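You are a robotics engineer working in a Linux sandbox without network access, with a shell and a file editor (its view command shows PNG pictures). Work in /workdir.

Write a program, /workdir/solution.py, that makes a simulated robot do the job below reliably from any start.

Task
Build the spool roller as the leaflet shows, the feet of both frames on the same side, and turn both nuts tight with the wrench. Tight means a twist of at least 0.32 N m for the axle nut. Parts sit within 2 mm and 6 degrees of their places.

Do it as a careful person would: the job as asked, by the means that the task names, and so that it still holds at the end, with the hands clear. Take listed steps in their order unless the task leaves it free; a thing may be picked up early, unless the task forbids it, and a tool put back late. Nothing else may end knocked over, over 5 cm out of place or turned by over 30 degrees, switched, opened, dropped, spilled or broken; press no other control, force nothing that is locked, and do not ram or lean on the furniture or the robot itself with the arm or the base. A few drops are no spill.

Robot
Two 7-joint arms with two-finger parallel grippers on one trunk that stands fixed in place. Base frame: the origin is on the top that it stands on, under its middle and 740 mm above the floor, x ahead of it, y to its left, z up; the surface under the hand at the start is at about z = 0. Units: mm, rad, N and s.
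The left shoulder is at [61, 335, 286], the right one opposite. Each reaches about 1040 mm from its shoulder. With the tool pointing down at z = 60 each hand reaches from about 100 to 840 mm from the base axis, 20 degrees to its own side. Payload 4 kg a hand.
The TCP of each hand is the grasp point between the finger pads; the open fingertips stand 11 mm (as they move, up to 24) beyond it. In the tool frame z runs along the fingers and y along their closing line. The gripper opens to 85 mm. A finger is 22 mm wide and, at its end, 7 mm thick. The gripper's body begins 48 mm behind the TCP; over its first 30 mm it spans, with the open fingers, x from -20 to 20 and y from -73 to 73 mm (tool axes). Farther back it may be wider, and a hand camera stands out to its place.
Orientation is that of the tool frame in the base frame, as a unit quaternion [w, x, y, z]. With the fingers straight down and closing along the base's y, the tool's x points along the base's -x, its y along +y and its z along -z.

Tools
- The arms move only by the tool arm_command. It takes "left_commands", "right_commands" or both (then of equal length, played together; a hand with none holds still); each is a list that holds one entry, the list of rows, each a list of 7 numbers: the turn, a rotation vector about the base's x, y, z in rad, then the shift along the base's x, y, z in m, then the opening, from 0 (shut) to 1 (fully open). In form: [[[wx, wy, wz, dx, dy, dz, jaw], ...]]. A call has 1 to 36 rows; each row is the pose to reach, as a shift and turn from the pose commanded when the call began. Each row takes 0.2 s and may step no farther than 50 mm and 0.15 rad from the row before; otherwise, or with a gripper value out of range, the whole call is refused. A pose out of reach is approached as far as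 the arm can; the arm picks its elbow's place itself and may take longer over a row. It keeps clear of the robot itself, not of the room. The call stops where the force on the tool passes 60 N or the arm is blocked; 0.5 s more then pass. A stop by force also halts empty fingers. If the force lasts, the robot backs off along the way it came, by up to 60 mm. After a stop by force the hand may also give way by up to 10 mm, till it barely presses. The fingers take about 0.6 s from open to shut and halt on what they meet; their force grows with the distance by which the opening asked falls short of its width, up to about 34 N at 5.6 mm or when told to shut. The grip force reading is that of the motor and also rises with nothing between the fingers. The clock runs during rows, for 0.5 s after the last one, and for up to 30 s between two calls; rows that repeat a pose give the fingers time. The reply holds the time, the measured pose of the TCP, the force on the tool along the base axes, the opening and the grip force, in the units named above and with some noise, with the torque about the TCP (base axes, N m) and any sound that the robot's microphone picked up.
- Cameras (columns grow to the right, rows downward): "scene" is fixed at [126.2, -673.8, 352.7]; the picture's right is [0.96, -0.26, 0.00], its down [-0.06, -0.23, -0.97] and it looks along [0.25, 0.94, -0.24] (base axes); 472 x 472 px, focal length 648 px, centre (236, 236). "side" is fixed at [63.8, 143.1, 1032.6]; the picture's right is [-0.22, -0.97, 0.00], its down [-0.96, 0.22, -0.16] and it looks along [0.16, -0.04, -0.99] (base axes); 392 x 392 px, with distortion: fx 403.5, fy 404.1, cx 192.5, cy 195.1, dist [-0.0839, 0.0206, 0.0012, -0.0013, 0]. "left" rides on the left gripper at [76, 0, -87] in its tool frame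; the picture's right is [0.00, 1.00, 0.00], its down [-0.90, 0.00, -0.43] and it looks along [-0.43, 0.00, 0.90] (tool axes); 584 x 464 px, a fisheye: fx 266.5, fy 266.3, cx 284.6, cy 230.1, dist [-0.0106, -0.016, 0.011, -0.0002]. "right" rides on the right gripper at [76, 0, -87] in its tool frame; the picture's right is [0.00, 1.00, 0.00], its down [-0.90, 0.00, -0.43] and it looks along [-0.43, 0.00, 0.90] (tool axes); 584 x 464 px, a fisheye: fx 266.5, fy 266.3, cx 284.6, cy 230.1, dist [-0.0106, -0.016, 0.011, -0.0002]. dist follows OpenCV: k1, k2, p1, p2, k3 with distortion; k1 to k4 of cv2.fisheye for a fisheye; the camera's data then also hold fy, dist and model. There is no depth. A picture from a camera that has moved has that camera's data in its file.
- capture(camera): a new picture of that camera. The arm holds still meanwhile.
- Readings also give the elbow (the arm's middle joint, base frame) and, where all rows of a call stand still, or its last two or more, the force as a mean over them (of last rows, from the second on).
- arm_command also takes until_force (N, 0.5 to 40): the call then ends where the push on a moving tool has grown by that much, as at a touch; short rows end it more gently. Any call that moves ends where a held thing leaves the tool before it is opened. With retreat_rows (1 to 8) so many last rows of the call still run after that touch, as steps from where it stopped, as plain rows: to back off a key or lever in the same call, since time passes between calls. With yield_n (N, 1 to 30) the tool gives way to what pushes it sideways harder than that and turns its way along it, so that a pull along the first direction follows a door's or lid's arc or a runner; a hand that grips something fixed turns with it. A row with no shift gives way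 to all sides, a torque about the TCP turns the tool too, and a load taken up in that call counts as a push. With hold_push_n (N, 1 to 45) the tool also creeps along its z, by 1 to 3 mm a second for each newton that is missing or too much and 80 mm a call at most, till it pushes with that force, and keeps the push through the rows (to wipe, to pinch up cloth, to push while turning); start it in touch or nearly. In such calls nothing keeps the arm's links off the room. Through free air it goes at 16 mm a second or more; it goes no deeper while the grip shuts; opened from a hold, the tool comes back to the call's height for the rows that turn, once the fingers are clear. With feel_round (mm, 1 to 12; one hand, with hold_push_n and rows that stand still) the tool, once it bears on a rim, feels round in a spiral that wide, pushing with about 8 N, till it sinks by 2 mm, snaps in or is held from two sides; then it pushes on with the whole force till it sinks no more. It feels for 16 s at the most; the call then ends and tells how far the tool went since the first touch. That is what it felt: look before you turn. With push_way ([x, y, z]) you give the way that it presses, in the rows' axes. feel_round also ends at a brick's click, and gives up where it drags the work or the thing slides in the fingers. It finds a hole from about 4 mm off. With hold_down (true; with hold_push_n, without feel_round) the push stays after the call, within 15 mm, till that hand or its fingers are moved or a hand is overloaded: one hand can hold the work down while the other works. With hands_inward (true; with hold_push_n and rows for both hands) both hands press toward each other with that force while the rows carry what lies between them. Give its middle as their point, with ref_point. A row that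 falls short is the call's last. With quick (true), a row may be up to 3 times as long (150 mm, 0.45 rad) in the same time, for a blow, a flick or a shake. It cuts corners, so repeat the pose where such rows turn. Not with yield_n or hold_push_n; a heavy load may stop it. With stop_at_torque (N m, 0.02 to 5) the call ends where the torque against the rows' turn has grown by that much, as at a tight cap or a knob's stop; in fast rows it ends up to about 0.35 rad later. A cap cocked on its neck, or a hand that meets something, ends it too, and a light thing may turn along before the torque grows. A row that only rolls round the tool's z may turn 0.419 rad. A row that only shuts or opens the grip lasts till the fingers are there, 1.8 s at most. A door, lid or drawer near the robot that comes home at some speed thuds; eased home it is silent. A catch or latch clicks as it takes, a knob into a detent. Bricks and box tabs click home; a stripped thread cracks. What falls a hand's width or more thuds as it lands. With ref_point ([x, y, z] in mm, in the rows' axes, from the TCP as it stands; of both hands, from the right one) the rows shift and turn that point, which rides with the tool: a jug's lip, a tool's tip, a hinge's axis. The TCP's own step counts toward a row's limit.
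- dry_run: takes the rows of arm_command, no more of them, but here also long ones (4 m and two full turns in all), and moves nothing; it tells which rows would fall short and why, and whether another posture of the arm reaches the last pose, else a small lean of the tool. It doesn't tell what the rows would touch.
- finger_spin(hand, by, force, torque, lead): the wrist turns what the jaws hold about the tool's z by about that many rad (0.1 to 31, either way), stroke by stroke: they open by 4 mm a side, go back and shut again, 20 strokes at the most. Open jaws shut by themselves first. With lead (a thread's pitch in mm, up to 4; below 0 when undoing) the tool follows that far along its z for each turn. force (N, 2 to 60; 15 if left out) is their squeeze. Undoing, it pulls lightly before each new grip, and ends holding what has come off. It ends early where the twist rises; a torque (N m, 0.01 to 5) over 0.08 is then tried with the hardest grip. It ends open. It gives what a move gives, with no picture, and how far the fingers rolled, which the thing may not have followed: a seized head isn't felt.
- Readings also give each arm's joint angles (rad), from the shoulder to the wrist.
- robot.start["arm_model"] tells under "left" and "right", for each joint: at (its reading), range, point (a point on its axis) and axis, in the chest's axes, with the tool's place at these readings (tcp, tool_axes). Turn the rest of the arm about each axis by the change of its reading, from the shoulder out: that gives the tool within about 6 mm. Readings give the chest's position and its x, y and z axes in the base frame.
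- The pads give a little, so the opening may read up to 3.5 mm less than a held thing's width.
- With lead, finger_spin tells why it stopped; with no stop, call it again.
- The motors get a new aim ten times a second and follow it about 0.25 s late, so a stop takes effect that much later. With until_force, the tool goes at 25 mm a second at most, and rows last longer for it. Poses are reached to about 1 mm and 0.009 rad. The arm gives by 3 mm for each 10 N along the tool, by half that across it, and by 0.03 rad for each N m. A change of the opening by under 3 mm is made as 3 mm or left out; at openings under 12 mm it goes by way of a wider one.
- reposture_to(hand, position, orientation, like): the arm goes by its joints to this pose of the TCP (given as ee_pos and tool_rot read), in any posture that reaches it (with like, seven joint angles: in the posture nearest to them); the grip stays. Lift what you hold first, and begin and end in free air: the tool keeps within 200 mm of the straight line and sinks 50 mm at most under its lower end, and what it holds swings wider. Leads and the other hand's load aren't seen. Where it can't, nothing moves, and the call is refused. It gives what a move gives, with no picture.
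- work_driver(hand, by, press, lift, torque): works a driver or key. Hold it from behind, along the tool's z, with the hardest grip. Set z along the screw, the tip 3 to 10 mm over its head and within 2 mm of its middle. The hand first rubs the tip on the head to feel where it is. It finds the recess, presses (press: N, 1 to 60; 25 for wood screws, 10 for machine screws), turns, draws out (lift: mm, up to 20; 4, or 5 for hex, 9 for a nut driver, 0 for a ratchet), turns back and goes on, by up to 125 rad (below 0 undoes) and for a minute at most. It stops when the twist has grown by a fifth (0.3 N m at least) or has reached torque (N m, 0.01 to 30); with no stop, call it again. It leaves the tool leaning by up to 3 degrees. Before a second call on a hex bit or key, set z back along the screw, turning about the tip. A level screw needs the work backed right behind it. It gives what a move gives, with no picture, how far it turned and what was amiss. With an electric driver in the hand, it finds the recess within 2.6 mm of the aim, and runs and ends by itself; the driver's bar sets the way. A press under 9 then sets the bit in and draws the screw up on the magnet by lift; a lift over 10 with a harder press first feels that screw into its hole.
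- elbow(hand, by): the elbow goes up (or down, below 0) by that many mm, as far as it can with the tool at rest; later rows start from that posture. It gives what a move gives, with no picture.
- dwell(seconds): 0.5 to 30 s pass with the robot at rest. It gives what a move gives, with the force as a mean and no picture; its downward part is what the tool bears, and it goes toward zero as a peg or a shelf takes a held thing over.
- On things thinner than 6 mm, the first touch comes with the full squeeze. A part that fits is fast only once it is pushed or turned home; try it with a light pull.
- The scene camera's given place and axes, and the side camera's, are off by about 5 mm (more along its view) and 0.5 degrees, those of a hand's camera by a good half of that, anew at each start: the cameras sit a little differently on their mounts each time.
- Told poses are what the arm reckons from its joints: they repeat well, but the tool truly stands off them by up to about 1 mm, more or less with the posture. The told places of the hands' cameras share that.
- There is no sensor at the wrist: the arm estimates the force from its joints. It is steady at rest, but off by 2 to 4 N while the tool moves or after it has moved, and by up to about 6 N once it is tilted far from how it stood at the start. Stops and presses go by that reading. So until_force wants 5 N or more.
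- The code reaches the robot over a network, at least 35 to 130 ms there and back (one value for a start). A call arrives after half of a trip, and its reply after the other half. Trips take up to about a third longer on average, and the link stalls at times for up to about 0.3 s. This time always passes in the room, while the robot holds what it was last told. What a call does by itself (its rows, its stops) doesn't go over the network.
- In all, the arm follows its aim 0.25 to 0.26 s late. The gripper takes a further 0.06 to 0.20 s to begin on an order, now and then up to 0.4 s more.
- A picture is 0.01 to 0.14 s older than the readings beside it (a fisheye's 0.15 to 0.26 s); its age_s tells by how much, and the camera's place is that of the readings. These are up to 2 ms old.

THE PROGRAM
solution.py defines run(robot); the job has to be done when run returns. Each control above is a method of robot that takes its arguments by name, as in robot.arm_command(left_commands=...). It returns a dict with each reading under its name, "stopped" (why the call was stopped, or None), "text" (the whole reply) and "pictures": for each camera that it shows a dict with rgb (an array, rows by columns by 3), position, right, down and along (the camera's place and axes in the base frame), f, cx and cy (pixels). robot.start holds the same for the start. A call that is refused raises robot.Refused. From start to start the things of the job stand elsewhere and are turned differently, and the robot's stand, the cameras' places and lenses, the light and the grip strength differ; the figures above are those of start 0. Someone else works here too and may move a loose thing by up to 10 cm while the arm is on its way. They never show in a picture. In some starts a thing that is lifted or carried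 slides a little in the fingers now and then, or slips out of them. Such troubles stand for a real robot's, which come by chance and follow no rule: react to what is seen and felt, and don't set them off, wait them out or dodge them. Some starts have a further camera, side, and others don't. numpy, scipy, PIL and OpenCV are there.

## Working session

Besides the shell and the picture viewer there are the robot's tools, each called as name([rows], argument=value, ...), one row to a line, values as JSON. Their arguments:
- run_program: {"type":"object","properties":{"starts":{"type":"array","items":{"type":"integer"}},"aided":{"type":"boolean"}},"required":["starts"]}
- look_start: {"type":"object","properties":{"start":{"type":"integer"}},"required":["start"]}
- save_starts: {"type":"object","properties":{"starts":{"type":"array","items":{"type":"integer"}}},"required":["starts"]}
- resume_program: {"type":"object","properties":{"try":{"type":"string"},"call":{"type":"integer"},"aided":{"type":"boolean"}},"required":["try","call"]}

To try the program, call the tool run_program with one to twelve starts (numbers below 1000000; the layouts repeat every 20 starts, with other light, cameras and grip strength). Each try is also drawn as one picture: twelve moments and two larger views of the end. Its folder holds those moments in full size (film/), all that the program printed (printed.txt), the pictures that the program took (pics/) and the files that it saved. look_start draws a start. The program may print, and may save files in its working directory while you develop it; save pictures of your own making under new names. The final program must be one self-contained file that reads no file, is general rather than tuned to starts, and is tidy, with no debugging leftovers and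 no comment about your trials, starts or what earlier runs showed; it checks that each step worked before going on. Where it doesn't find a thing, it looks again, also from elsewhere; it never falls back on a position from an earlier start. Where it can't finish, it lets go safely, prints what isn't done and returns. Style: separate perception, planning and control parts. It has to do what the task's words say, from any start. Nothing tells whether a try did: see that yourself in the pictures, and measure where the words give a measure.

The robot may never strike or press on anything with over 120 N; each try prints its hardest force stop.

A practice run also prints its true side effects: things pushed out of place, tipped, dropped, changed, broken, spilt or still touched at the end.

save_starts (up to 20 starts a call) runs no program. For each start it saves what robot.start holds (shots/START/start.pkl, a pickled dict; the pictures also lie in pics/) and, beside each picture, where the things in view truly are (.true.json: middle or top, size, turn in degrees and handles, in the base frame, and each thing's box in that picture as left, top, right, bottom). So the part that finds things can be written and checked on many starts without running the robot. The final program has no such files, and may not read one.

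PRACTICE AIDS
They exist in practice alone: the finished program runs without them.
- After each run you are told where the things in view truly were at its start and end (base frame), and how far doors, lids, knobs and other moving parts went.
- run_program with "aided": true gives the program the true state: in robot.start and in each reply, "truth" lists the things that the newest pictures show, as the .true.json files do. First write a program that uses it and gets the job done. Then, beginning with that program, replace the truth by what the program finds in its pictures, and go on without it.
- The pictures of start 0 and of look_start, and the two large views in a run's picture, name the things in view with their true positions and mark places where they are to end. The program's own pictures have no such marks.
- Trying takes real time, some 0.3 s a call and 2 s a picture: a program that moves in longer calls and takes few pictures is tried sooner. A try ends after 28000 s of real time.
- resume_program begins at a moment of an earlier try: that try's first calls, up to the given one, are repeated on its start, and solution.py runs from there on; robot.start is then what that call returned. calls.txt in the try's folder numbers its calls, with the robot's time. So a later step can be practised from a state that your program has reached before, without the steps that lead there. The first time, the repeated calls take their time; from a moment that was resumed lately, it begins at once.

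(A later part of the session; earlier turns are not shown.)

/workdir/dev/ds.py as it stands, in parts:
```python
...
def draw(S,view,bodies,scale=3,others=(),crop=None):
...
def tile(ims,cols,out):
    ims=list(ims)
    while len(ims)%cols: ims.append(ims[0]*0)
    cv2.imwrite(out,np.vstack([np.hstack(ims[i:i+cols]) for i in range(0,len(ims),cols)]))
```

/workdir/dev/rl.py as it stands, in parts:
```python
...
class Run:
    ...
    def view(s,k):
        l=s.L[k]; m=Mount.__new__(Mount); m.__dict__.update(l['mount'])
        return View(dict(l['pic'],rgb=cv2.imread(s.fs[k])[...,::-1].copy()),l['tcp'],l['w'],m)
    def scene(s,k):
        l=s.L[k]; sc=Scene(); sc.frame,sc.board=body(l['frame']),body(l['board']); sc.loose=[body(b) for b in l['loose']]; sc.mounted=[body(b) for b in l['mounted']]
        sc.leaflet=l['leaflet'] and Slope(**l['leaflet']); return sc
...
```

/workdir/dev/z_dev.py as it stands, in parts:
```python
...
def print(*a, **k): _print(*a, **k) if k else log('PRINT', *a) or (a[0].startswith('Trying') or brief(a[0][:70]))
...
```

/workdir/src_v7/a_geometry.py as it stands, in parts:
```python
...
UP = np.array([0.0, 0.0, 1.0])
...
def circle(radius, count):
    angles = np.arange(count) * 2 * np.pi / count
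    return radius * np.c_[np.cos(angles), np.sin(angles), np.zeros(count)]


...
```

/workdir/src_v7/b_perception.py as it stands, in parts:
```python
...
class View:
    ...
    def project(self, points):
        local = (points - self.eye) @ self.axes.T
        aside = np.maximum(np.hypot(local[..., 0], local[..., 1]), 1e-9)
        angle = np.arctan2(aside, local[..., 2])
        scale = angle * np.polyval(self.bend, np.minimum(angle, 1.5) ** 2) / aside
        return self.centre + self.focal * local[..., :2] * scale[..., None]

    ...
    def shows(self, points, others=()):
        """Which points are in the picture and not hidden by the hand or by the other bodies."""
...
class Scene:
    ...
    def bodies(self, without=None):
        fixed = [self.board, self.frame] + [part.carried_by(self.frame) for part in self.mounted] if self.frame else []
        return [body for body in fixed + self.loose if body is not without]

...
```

```bash
cd /workdir/dev; cat > t70.py <<'E'
from rl import *
R=Run('020_start199'); R.fs=R.fs[-len(R.L):]
ims=[]
for k in range(4,14):
    v=R.view(k); p=np.array([165.67,111.23,3.25] if k<9 else [440.82,-188.62,3.25])
    px=v.project(p+3.25*UP); print(k,px,np.linalg.norm(v.eye-p).round(), v.shows(p[None]+3*UP,R.scene(k).bodies(R.scene(k).loose[-1]))[0])
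    ims.append(draw(S,v,[],4,crop=(p,150)))
    c=px.astype(int)
    if 10<c[0]<570 and 10<c[1]<450:
        ring=v.project(p+circle(5.5,8)+3.25*UP).astype(int); out=v.project(p+circle(14,8)).astype(int)
        print('  nut',v.rgb[ring[:,1],ring[:,0]].mean(0),'table',v.rgb[out[:,1],out[:,0]].mean(0))
tile(ims,5,'/tmp/a.png')
tile([R.view(k).rgb[...,::-1] for k in (4,5,9,10)],2,'/tmp/b.png')
E
python3 t70.py
```

```text
4 [204.91 137.61] 345.0 True
  nut [188.5  171.62 159.25] table [161.88 146.   133.25]
5 [294.36  16.89] 332.0 True
  nut [213.88 200.62 191.62] table [196.5  179.75 167.12]
6 [408.41 141.51] 367.0 True
  nut [213.88 202.12 193.38] table [200.75 183.75 170.62]
7 [142.37  65.66] 364.0 True
  nut [190.12 170.   156.  ] table [204.5  186.62 172.75]
8 [285.71 204.24] 219.0 True
  nut [208.5  192.88 181.62] table [121.25 108.    97.38]
9 [394.34  96.8 ] 357.0 True
  nut [228.25 215.75 207.5 ] table [191.12 172.62 159.5 ]
10 [175.62 135.91] 358.0 True
  nut [158.5  139.88 126.75] table [179.25 161.5  149.  ]
11 [332.63 229.32] 349.0 True
  nut [131.   114.62 100.75] table [164.12 148.   135.62]
12 [195.72 235.76] 368.0 True
  nut [75.   64.38 56.25] table [50.38 44.12 41.38]
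13 [285.88 204.37] 219.0 True
  nut [162.62 141.25 127.62] table [191.38 173.62 159.75]
```

View /tmp/a.png

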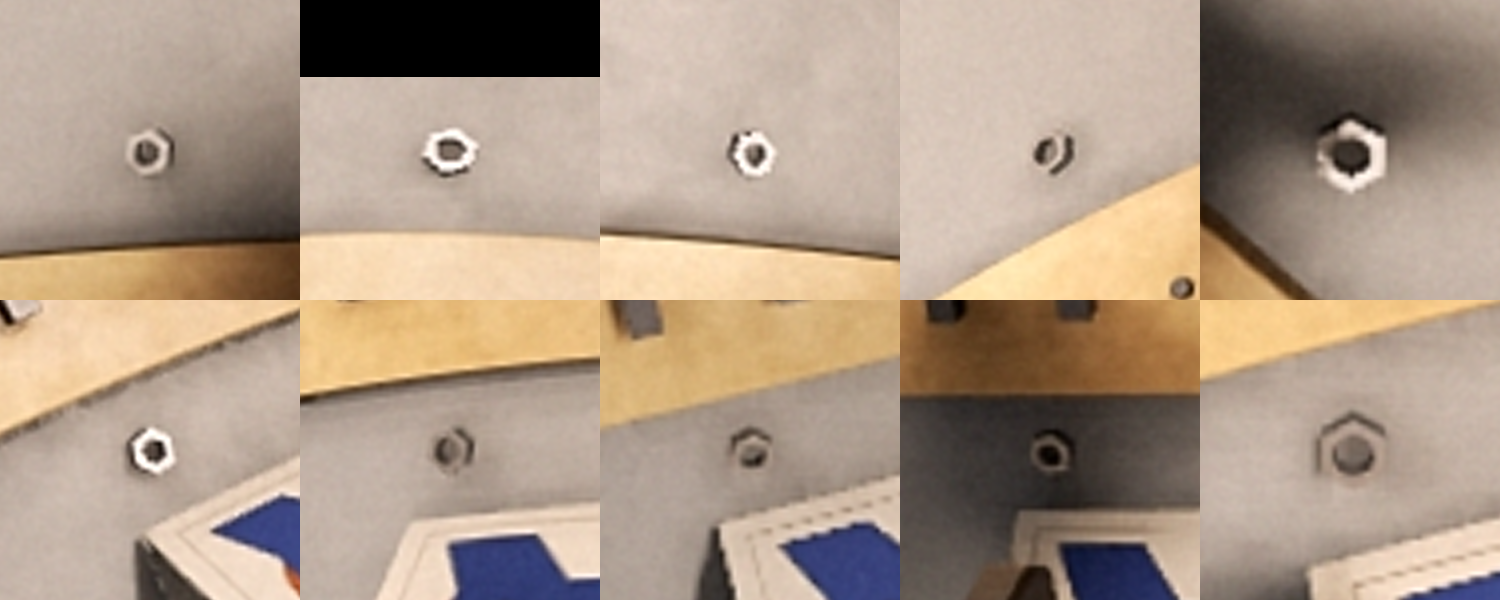

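View /tmp/b.png

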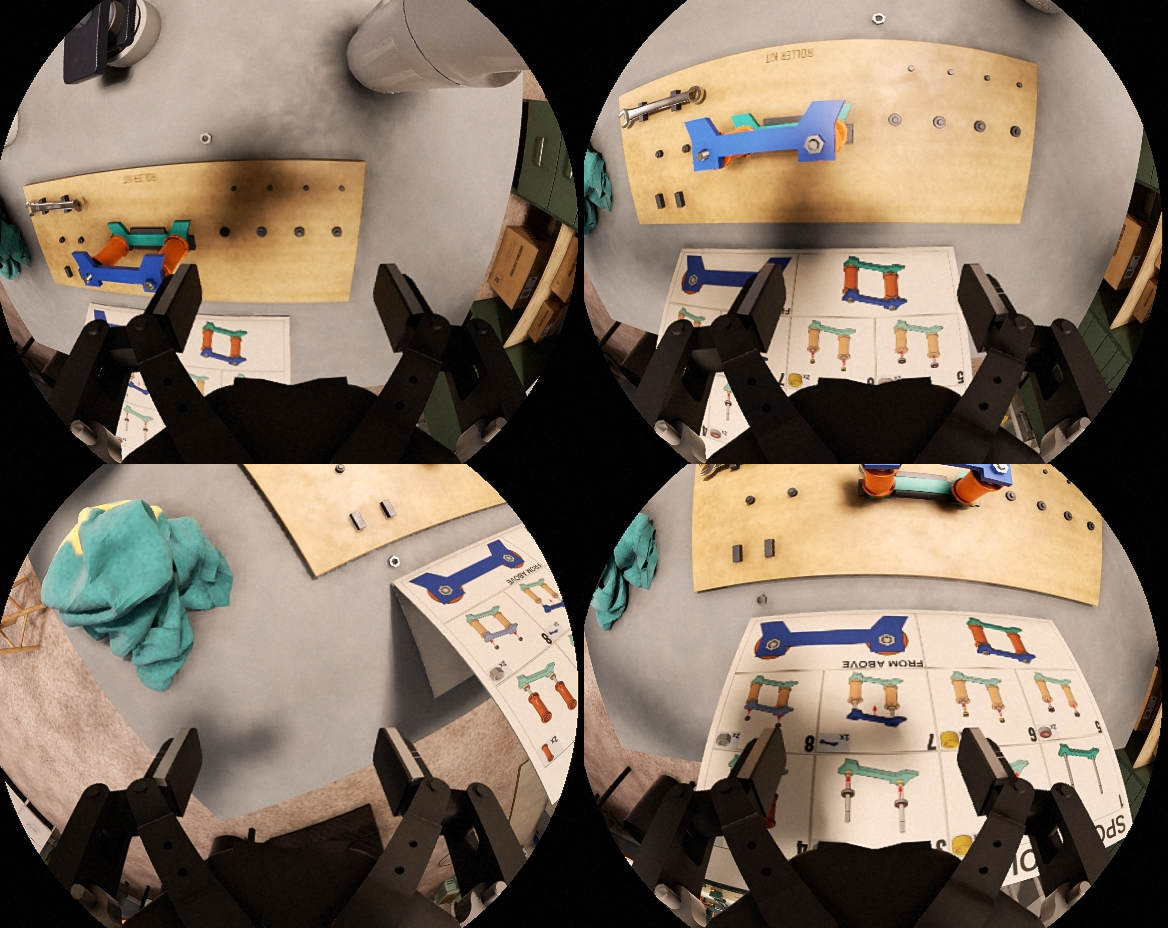

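```bash
cd /workdir; for f in runs/01[3-7]_start*/log.txt; do grep -H "left the tool" $f | cut -c6-150; done | awk '{print $1,$2,$3,$4,$5,$6,$7,$8}' ; grep -h "slipped" runs/01[3-7]_start*/log.txt | grep "##" | sed 's/.*\[the //' | sort | uniq -c
cd dev; cat > t71.py <<'E'
from rl import *
ims=[]
for st in range(180,200):
    R=Run('01%d_start%d'%(6+(st>187),st)); ims.append(cv2.resize(R.view(4).rgb[...,::-1],None,fx=.68,fy=.68,interpolation=cv2.INTER_AREA))
tile(ims,5,'/tmp/a.png')
E
python3 t71.py
```

```text
013_start168/log.txt:1350.7 l twist_at<stroke<tighten<tighten_both [318.8 35.4 136.9] y16.4 t-0.1
013_start170/log.txt:1181.8 l travel<put<lay_down<free_hand [ 256.7 -129.2 253.4] y-261.8
017_start188/log.txt: 755.8 r travel<hover<thread_on<attempt [ 263. -106.8 164.9]
017_start194/log.txt: 96.5 r travel<hover<thread_on<attempt [ 305.6 -140.5 166.
017_start194/log.txt: 498.2 r travel<hover<thread_on<attempt [378.7 10.6 166.5] y-150.9
017_start195/log.txt: 588.6 r touch<put<lay_down<fetch [393.9 3.1 97.1] y-134.7
017_start198/log.txt: 714.4 r travel<hover<thread_on<attempt [ 313. -156. 164.5]
017_start199/log.txt: 349.5 r travel<hover<thread_on<attempt [305.9 60.9 165.3] y-105.0
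017_start199/log.txt: 816.4 r travel<hover<thread_on<attempt [ 316.2 -128. 165.2]
      1 bearing slipped out of the fingers]
      4 nut slipped out of the fingers]
      2 spacer slipped out of the fingers]
      1 spanner slipped out of the fingers]
```

View /tmp/a.png

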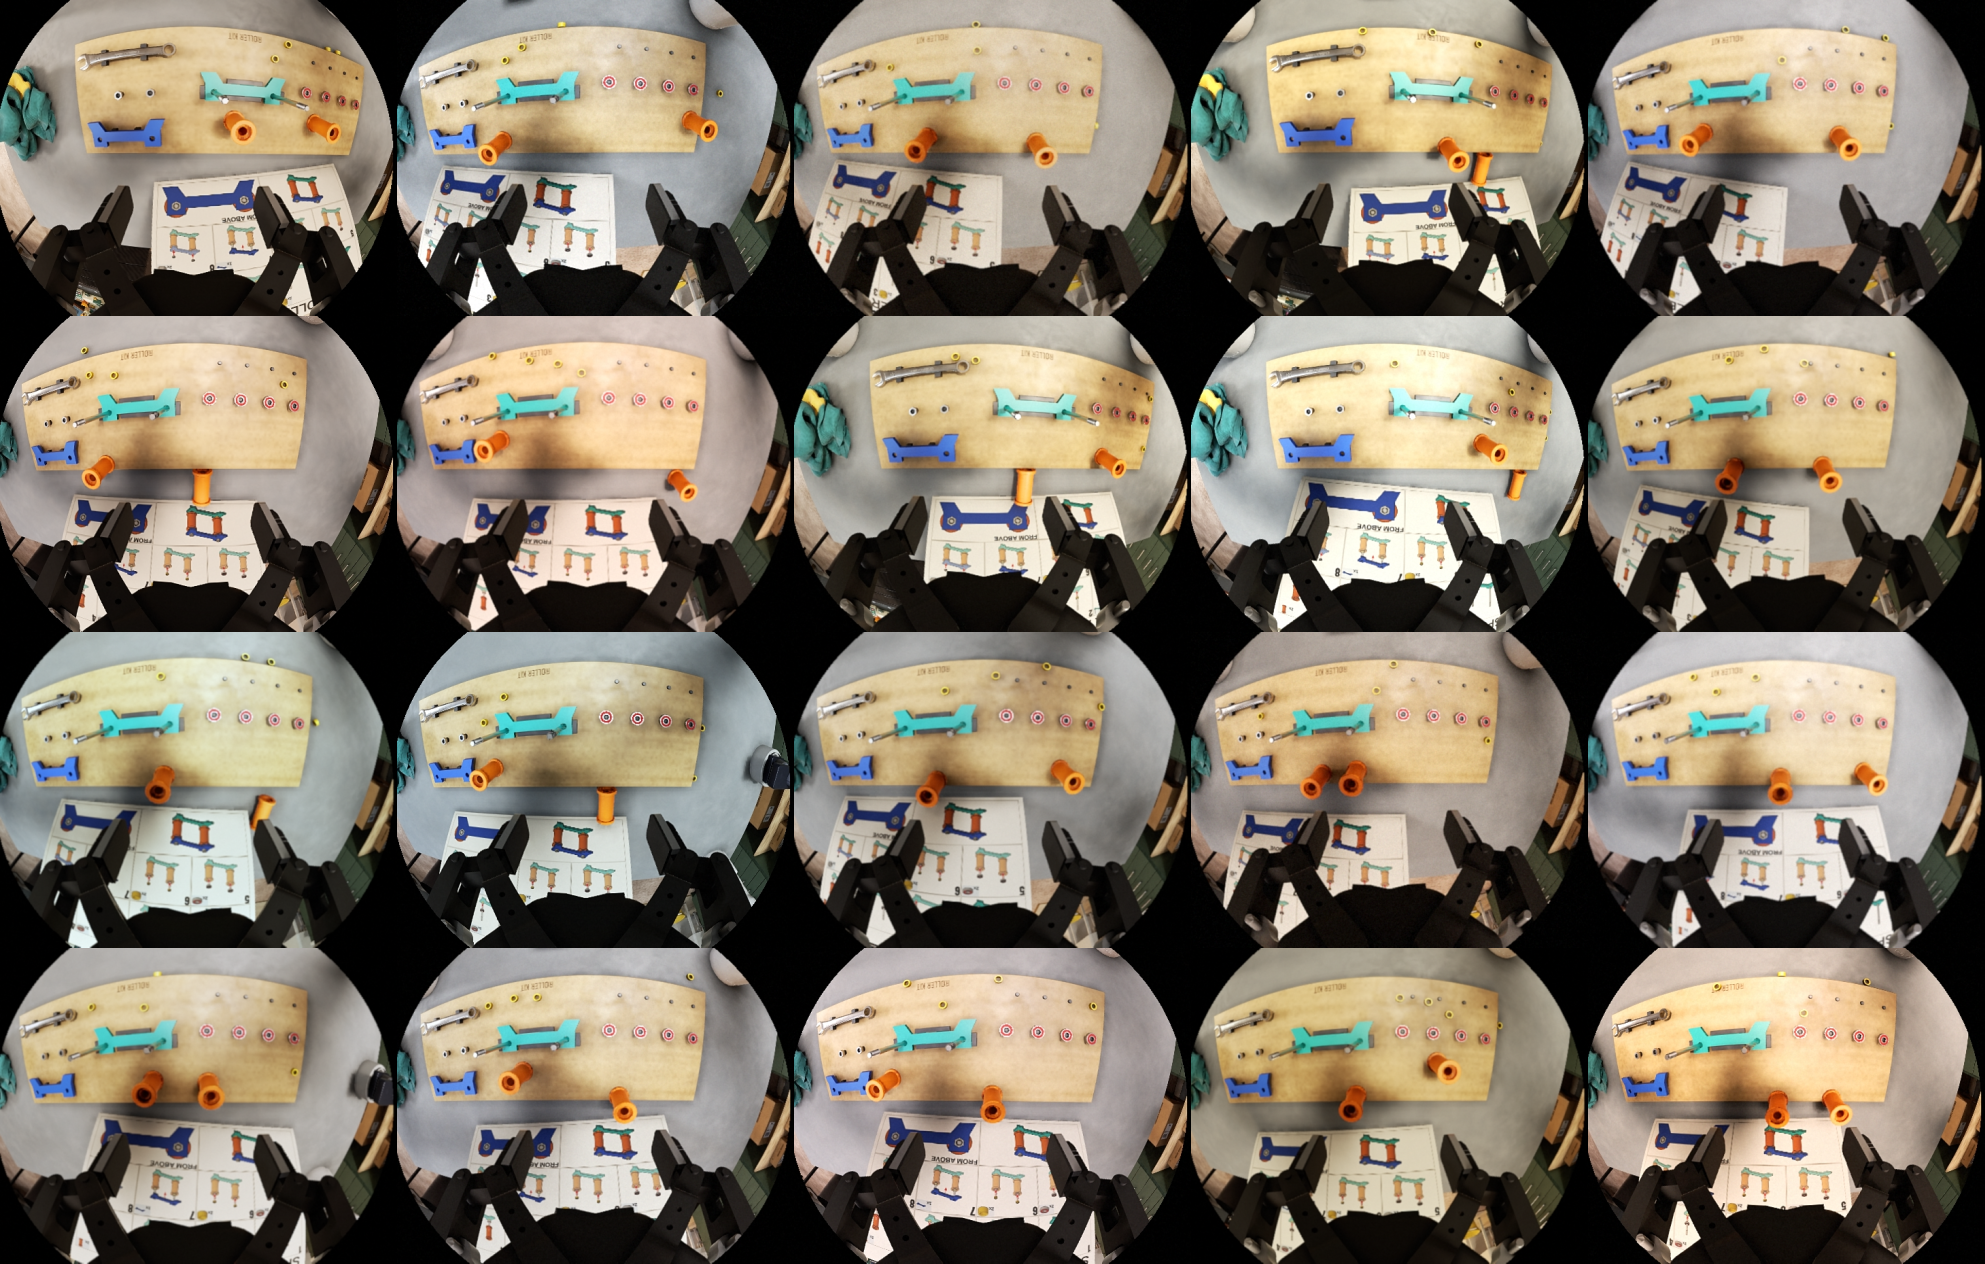

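```bash
cd /workdir; ls -d runs/01[3-6]* | awk -F_ '{print $1}' | uniq -c; for r in 013 014 015 016 017; do f=$(ls -d runs/${r}_* | head -1); echo $r $(grep -c "truth-est" $f/log.txt); done; grep -c HAND runs/01[4-7]*/log.txt | grep -v ":0"
```

```text
     12 runs/013
      3 runs/015
     12 runs/016
013 107
014
015 14
016 63
017 0
runs/016_start176/log.txt:2
runs/016_start178/log.txt:1
runs/016_start180/log.txt:1
runs/016_start181/log.txt:1
runs/016_start182/log.txt:1
runs/016_start184/log.txt:1
runs/016_start187/log.txt:1
runs/017_start189/log.txt:2
runs/017_start191/log.txt:1
runs/017_start193/log.txt:2
runs/017_start194/log.txt:1
runs/017_start195/log.txt:2
runs/017_start196/log.txt:3
runs/017_start198/log.txt:1ls: cannot access 'runs/014_*': No such file or directory
grep: /log.txt: No such file or directory
```

```bash
cd /workdir; cat dev/mock.py
```

```text
"""kinematic mock with flat rendering, for logic tests"""
from ds import *
import time,traceback
S=globals(); src(S,'a-e'); DRIFT=0
KN={'axle spacer':SPACER,'flanged roller':ROLLER}
COL={'board':(205,170,120),'axle frame':(60,190,180),'side frame':(60,90,220),'spacer':(225,205,50),'roller':(240,130,30),'bearing':(140,140,145),'nut':(150,150,158),'spanner':(150,150,158)}
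def layout(s,rng):
    th={}
    for f in glob.glob(f'/workdir/shots/{s}/pics/*.true.json'):
        for t in json.load(open(f))['things']: th[(t['name'],tuple(t.get('centre',[0])))]=t
    if s<12 and os.path.exists(f'/workdir/runs/008_start{100+s}/truth.pkl'):
        for t in views008(S,100+s)[2]:
            if not any(k[0]==t['name'] and apart(k[1],t['centre'])<5 for k in th): th[(t['name'],tuple(t['centre']))]=t
    T=list(th.values()); af=[t for t in T if t['name']=='axle frame'][0]; yaw=af['yaw']*DEG
    c=np.array(af['centre'])+turn_z(yaw)@[0,9,0]; sc=Scene()
    sc.board=Body(BOARD,at_height(c,7),turn_z(yaw)); sc.frame=Body(AXLE_FRAME,at_height(c,18),turn_z(yaw))
    for k in (BEARING,NUT,SIDE_FRAME,SPANNER): sc.loose+=[sc.holder(k,h) for h in k.holders]
    for t in T:
        if t['name'] in KN:
            k=KN[t['name']]; p=np.array(t['centre']); A=np.eye(3)
            if abs(t['tilt']-90)<45:
                A=turn_z((t['yaw']+(90 if k is SPACER else 0))*DEG)@turn_y(t['tilt']*DEG)
                if k is SPACER: p[2]=6.5 if p[2]<10 else 20.5
            sc.loose.append(Body(k,p,A))
    while len(sc.parts(SPACER))<4: sc.loose.append(Body(SPACER,at_height(sc.board.to_world([-307,88,0]),4),np.eye(3)))
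    lf=[t for t in T if 'leaflet' in t['name']]
    if lf: a=lf[0]['yaw']*DEG; back=way(a+np.pi/2); sc.leaflet=Slope(at_height(lf[0]['centre'],0)-back*(96.5-0),back,1.73,210)
    else: back=way(yaw+np.pi/2); sc.leaflet=Slope(at_height(c,0)+150*back,back,1.73,210)
    for r in sc.parts(ROLLER):
        if not r.upright:
            d=max((r.corners()-sc.leaflet.foot)@back-r.corners()[:,2]/1.73)
            if d>0: sc.leaflet.foot=sc.leaflet.foot+back*d
    return sc
class Mock:
    class Refused(Exception): pass
    def __init__(s,n,seed=0,chaos=0):
        s.rng=np.random.default_rng(seed); s.sc=layout(n,s.rng); st=pickle.load(open(f'/workdir/shots/{n}/start.pkl','rb')); s.chaos=chaos
        s.t=0; s.calls=0; s.pics=0; s.H={}; s.on={0:[],1:[]}; s.tight={}; s.warned=set(); s.turned={}
        for h in('left','right'):
            R=Rotation.from_quat(np.roll(st[h+'_tool_rot'],-1)).as_matrix()
            s.H[h]=dict(p=np.array(st[h+'_ee_pos']),R=R,w=85.,held=None,limb=Limb(st['arm_model'][h],st['chest position']),tq=0.)
        s.pic={h:dict(st['pictures'][h]) for h in s.H}; s.start=dict(st); s.start.update(s.reply()); s.start['pictures']={h:s.shot(h,False) for h in s.H}
    def pose(s,h): d=s.H[h]; return Pose(d['p'],heading(d['R'][:,1])-np.pi/2,np.arctan2(d['R'][2,0],-d['R'][2,2]))
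    def reply(s,stopped=None):
        r={'stopped':stopped,'t':round(s.t,1),'text':''}
        for h,d in s.H.items():
            j=(d['limb'].roll(s.pose(h))-np.pi)*(1 if h=='right' else -1)
            r.update({h+'_ee_pos':d['p']+s.rng.normal(0,.1,3),h+'_tool_rot':np.roll(Rotation.from_matrix(d['R']).as_quat(),1).round(3),h+'_gripper_width':d['w'],h+'_wrist_force':[0,0,0],h+'_wrist_torque':[0,0,d['tq']],h+'_joint angles':[heading(d['limb'].span(s.pose(h)))*(1 if h=='right' else -1)]+[0]*5+[j],h+'_finger_force':0})
        return r
    def warn(s,m):
        if m[:14] not in s.warned: print('   !!',m,'t',round(s.t))
        s.warned.add(m[:14])
    def axle(s,p):
        for i,x in enumerate(AXLE_X):
            if apart(s.sc.frame.to_world([x,0,0]),p)<1.6: return i
    def stack(s,i,b):
        L=[o for o in s.on[i] if o is not b]; n=len(L); return STEPS[n][1]
    def rest_z(s,b):
        if b.kind is SIDE_FRAME and s.axle(b.to_world([50,0,0])) is not None: return 112
        i=s.axle(b.place)
        if b.kind is SPANNER and any(apart(s.sc.frame.to_world([x,0,0]),b.place)<20 for x in AXLE_X): return 119
        if i is not None and b.kind is NUT: return 127.25-1.25*s.turned.get(i,0)/6.283
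        if i is None and b.kind is NUT and b.place[2]>120 and any(apart(s.sc.frame.to_world([x,0,0]),b.place)<9 for x in AXLE_X): return 129.25
        if i is not None: return s.stack(i,b)
        if b.kind is SPANNER and apart(b.place,s.sc.holder(SPANNER,SPANNER.holders[0]).place)<3: return 28
        if any(apart(s.sc.frame.to_world([x,0,0]),b.place)<9 for x in AXLE_X) and b.place[2]>120: return 126+b.kind.height/2
        if any(apart(s.sc.holder(b.kind,h).place,b.place)<2 for h in b.kind.holders): return b.kind.holders[0][2]
        return b.place[2]-b.corners()[:,2].min()+(14 if beyond_board(s.sc.board,b.place)<1.5 else 0)
    def drop(s,b,far=0):
        if far:
            R=Relief(s.sc,[],without=b); sp=[p for p,r in R.free_spots(20 if b.kind in(SPACER,NUT,BEARING) else 42) if apart(p,b.place)<far]
            if not sp: return
            b.place=at_height(sp[s.rng.integers(len(sp))],50)
        if abs(b.axes[2,2])>0.75: b.axes=turn_z(b.yaw)
        i=s.axle(b.place); ax=[0,1] if b.kind is SIDE_FRAME and s.rest_z(b)==112 else [] if i is None or b.kind is SPANNER else [i]
        for k in ax:
            if b not in s.on[k]: s.on[k].append(b)
        if ax and b.kind is not SIDE_FRAME: b.place=at_height(s.sc.frame.to_world([AXLE_X[i],0,0]),b.place[2])
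        b.place=at_height(b.place,max(b.place[2],125) if ax and b.kind is BEARING else s.rest_z(b))
    def arm_command(s,until_force=None,stop_at_torque=None,ref_point=None,**k):
        (key,(rows,)),=k.items(); h=key.split('_')[0]; d=s.H[h]; s.calls+=1; s.t+=.6
        if not 1<=len(rows)<=36: raise s.Refused('rows')
        p0,R0=d['p'].copy(),d['R'].copy(); last=np.zeros(6); ref=np.zeros(3) if ref_point is None else np.array(ref_point)
        for r in rows:
            r=np.array(r); dw=turn_vector(turn(r[:3])@turn(last[:3]).T); ds=np.linalg.norm(r[3:6]-last[3:6])*1000
            roll=np.linalg.norm(np.cross(unit(dw),d['R'][:,2]))<.02 and ds<.01
            if ds>50 or np.linalg.norm(dw)>(.419 if roll else .15) or not 0<=r[6]<=1: raise s.Refused(f'step {ds} {dw}')
            last=r[:6]; s.t+=max(.2,ds/25 if until_force else 0); rho=d['limb'].roll(s.pose(h)); zb=d['p'][2]
            d['p']=p0+ref+r[3:6]*1000-turn(r[:3])@ref; d['R']=turn(r[:3])@R0; P=s.pose(h); q=d['limb'].posture(P)
            if not(245<q[0]<733) or not 10*DEG<q[3]<350*DEG or abs(q[3]-rho)>1: s.warn(f'reach {h} {q} {P}')
            w=r[6]*85; b=d['held']
            if b and w>d['w']: d['held']=None; s.drop(b[0]); b=None
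            if not b and w<d['w']:
                for o in s.sc.loose:
                    c=(o.corners()-P.place)@P.axes; m=(abs(c[:,0])<11)&(c[:,2]<finger_reach(20))&(c[:,2]>-12)
                    l=(o.place-P.place)@P.axes
                    if o.kind is SPANNER: l=min(((on_spanner(o,q)-P.place)@P.axes for q in range(40,120,4)),key=lambda l:abs(l[0]))
                    ok=abs(l[1])<8 and abs(l[0])<11 and c[:,2].min()<finger_reach(20)-2 and c[:,2].max()>0 and not(o.kind not in (NUT,) and any(o in v for v in s.on.values()))
                    if ok:
                        ww={SPANNER:13.2,SIDE_FRAME:18}.get(o.kind,32 if o.kind is ROLLER and not o.upright and np.ptp(c[:,1])<45 else np.ptp(c[:,1]))
                        if w<ww: b=d['held']=(o,o.within(P)); b[1].place[1]=b[1].place[1]-l[1] if o.kind is SPANNER else np.round(l[1]/5)*5*(o.kind is SIDE_FRAME); d['w']=ww; break
            if not b: d['w']=w
            stop=None
            if b:
                o=b[0]; n=b[1].carried_by(P); o.place,o.axes=n.place,n.axes; i=s.axle(o.place)
                if o.kind is NUT and i is not None and o.place[2]<128.5:
                    s.turned[i]=s.turned.get(i,0)-dw[2]
                    if s.turned[i]>38: s.turned[i]=38; stop='torque'
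                if o.kind is SPANNER and i is not None and o.place[2]<123:
                    nut=s.on[i][-1]; s.wr=getattr(s,'wr',{}); e=wrap(nut.yaw-o.yaw,FLAT); mv=min(max(e-.045,0),.45+.7*i-s.wr.get(i,0)); s.wr[i]=s.wr.get(i,0)+mv; nut.axes=turn_z(-mv)@nut.axes; d['tq']=(e>.044)*.5*s.wr[i]/(.45+.7*i)+8*max(e-mv-.045,0); s.tight[i]=round(s.wr[i]/(.45+.7*i),2)
                    if abs(wrap(nut.yaw-o.yaw,FLAT))>8*DEG: s.warn('jaw askew %.1f'%(wrap(nut.yaw-o.yaw,FLAT)/DEG))
                else: d['tq']=0
                z=s.rest_z(o)
                if o.place[2]<z-.01 and d['p'][2]<zb-.01:
                    if until_force: d['p'][2]+=z-o.place[2]; o.place[2]=z; stop='force'
                    elif o.place[2]<z-7: s.warn(f'unguarded {o.kind.name}')
                if s.chaos and o.place[2]>140 and s.rng.random()<s.chaos*.01 and o.kind not in(SIDE_FRAME,SPANNER):
                    print('   ~ slip',o.kind.name); d['held']=None; d['w']=0; s.drop(o,130); return s.reply('slipped')
            else:
                e=P.to_world([-11*(P.tilt>.1),0,finger_reach(d['w'])]); i=s.axle(e)
                if i is not None and d['w']<(24 if s.on[i] and s.on[i][-1].kind is ROLLER else 12) and s.on[i]:
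                    o=s.on[i][-1]; low=126 if d['w']<8 else (s.rest_z(o) if o.kind is NUT else s.stack(i,o))+o.kind.height/2
                    if e[2]<low:
                        d['p'][2]+=low-e[2]; e[2]=low; stop='force'
                        if not until_force: s.warn('unguarded push')
                    o.place[2]=min(o.place[2],e[2]-o.kind.height/2)
            if P.place[2]<300:
                f,u=(s.pose(h).to_world(x[::3]) for x in hand_points(round(d['w']),round(d['w']))); pts=np.vstack([f,u])
                if (s.sc.leaflet.heights(pts,265)>pts[:,2]).any(): s.warn('hits leaflet/table')
                for o in s.sc.bodies():
                    if b and o is b[0] or (o.kind is not BOARD and apart(o.place,P.place)>250): continue
                    l=o.to_local(pts[pts[:,2]<127])
                    for pr in o.kind.solid:
                        if len(l) and (np.max(l@pr.normals.T-pr.offsets,axis=1)<-.7).any(): s.warn(f'hits {o.kind.name} {P}')
            if stop: return s.reply(stop)
        if s.chaos and not d['held'] and 110<d['p'][2]<130 and s.rng.random()<.05*s.chaos:
            o=min(s.sc.loose,key=lambda o:apart(o.place,d['p']))
            if not any(o in v for v in s.on.values()) and o.kind not in(SIDE_FRAME,SPANNER): print('   ~ moved',o.kind.name); s.drop(o,100)
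        return s.reply()
    def finger_spin(s,hand,by,force=15,lead=0,torque=None):
        d=s.H[hand]; i=s.axle(d['p']); s.calls+=1; s.t+=by*4
        if i is None or not s.on[i] or s.on[i][-1].kind is not NUT: return s.reply('the grip shut on nothing')
        o=s.on[i][-1]; t=min(by,38-s.turned.get(i,0)); s.turned[i]=s.turned.get(i,0)+t; o.place[2]=s.rest_z(o); d['p'][2]-=t*lead/6.283; d['w']=21.
        P=s.pose(hand); d['R']=turn_z(1.5-d['limb'].roll(P))@d['R']
        return s.reply('it turns too hard, or the strokes slip' if t<by else None)
    def dwell(s,seconds): s.t+=seconds+.1; s.calls+=1; return s.reply()
    def shot(s,h,draw=True):
        d=s.H[h]; A=np.array([[0,1,0],[-.9033,0,-.429],[-.429,0,.9033]])@d['R'].T
        pic=dict(s.pic[h],position=d['p']+d['R']@CAMERA_PLACE,right=A[0],down=A[1],along=A[2])
        if not draw: return pic
        v=View(pic,d['p'],d['w'],Mount(pic,d['p'],d['R'])); im=np.full((464*2,584*2,3),(150,155,160),np.uint8); jobs=[]
        def add(b,pr,col,bias=0):
            o=pr.outline; n=np.maximum((np.linalg.norm(np.roll(o,-1,0)-o,axis=1)/15).astype(int),1)
            o=np.vstack([a+(c-a)*np.arange(k)[:,None]/k for a,c,k in zip(o,np.roll(o,-1,0),n)])
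            W=b.to_world(np.vstack([np.c_[o,o[:,0]*0+z] for z in(pr.low,pr.high)]))
            if (unit(W-v.eye)@v.axes[2]).max()>.3: jobs.append((W[:,2].max()+bias-100*(pr is PLANK),W,col))
        for b in s.sc.bodies():
            for pr in b.kind.solid if b.kind is not SPANNER else b.kind.seen:
                if pr in AXLES:
                    for z in range(4,108,4): add(b,disc(4,z,z+4,pr.outline[:,0].mean()),(130,130,135),-.1)
                elif b.kind is ROLLER and pr.high-pr.low>50:
                    add(b,pr,(225,120,28))
                else: add(b,pr,(60,60,60) if pr in NEST or pr in FIXTURES else COL[b.kind.name],-3*(pr in NEST))
            if b.kind is BEARING: add(b,b.kind.seen[0],(150,45,50),.01); add(b,b.kind.holes[0],(140,140,145),.02)
            if b.kind is SPANNER: add(b,b.kind.holes[0],COL['board'],.02)
            if b.kind is SPACER and b.upright: add(b,disc(4.2,4,4),(110,95,30),.02)
        for pr in v.hand[0].kind.solid[:6]: add(v.hand[0],pr,(30,30,30),-17 if pr.high>15 else 0)
        for _,W,col in sorted(jobs,key=lambda j:j[0]):
            cv2.fillConvexPoly(im,cv2.convexHull(np.round((v.project(W)*2+.5)*16).astype(np.int32)),col,cv2.LINE_8,4)
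        pic['rgb']=cv2.resize(im,(584,464),interpolation=cv2.INTER_AREA); return pic
    def capture(s,camera): s.pics+=1; s.last=s.shot(camera); return {'pictures':{camera:s.last}}
if __name__=='__main__':
    chaos=float(os.environ.get('CHAOS',0))
    for n in [int(a) for a in sys.argv[1:]]:
        m=Mock(n%20,n,chaos); find_leaflet=lambda v,b:replace(m.sc.leaflet,half_width=255); t0=time.time(); print('== layout',n,flush=True)
        _pick=Job.pick; log=[]
        def pick(self,part,g): log.append(f'{g.arm.side[0]}:{part.kind.name[:4]}{"" if g.direct else "*"}'+(f'/{g.pose.tilt/DEG:.0f}' if g.pose.tilt else '')); os.environ.get('V') and print('   pick',part.kind.name,part.place.round(1),part.axes[:,2].round(2),'true',min(m.sc.parts(part.kind),key=lambda o:apart(o.place,part.place)).place.round(1),'held',g.held.place.round(1),g.held.axes[:,2].round(2),'tilt %.0f w %.1f reach %.1f cost %.1f'%(g.pose.tilt/DEG,g.width,finger_reach(g.width),g.cost),g.stands,g.arm.side); _pick(self,part,g)
        Job.pick=pick
        if 'hooked' not in S:
            hooked=1; _g=Planner.grasp; _h=Scene.height_over; _i=Scene.in_hand
            def g_(self,part,seat=None):
                try: return _g(self,part,seat)
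                except Trouble: print('   fail',part.kind.name,part.place,part.axes[:,2],min(m.sc.parts(part.kind),key=lambda o:apart(o.place,part.place)).place); raise
            def h_(self,seat,view): h=_h(self,seat,view); log.append('h-' if h is None else 'h%.1f'%h); return h
            def i_(self,held,view):
                r=held; t=[d['held'][1] for d in m.H.values() if d['held']][0]; e=np.linalg.norm((held.place-t.place)[:2]); e>.8 and len(log)<150 and log.append('i%.1f'%e); return r
            Planner.grasp=g_; Scene.height_over=h_; Scene.in_hand=i_
        try: run(m)
        except SystemExit: pass
        except Exception: traceback.print_exc()
        Job.pick=_pick
        if hasattr(m,'last'): cv2.imwrite('/workdir/pics/mock.png',m.last['rgb'][...,::-1])
        print('  ',' '.join(log)); print('   t %.0f calls %d pics %d cpu %.0f'%(m.t,m.calls,m.pics,time.time()-t0),[[round(b.place[2]) for b in v] for v in m.on.values()],m.tight,flush=True)
```

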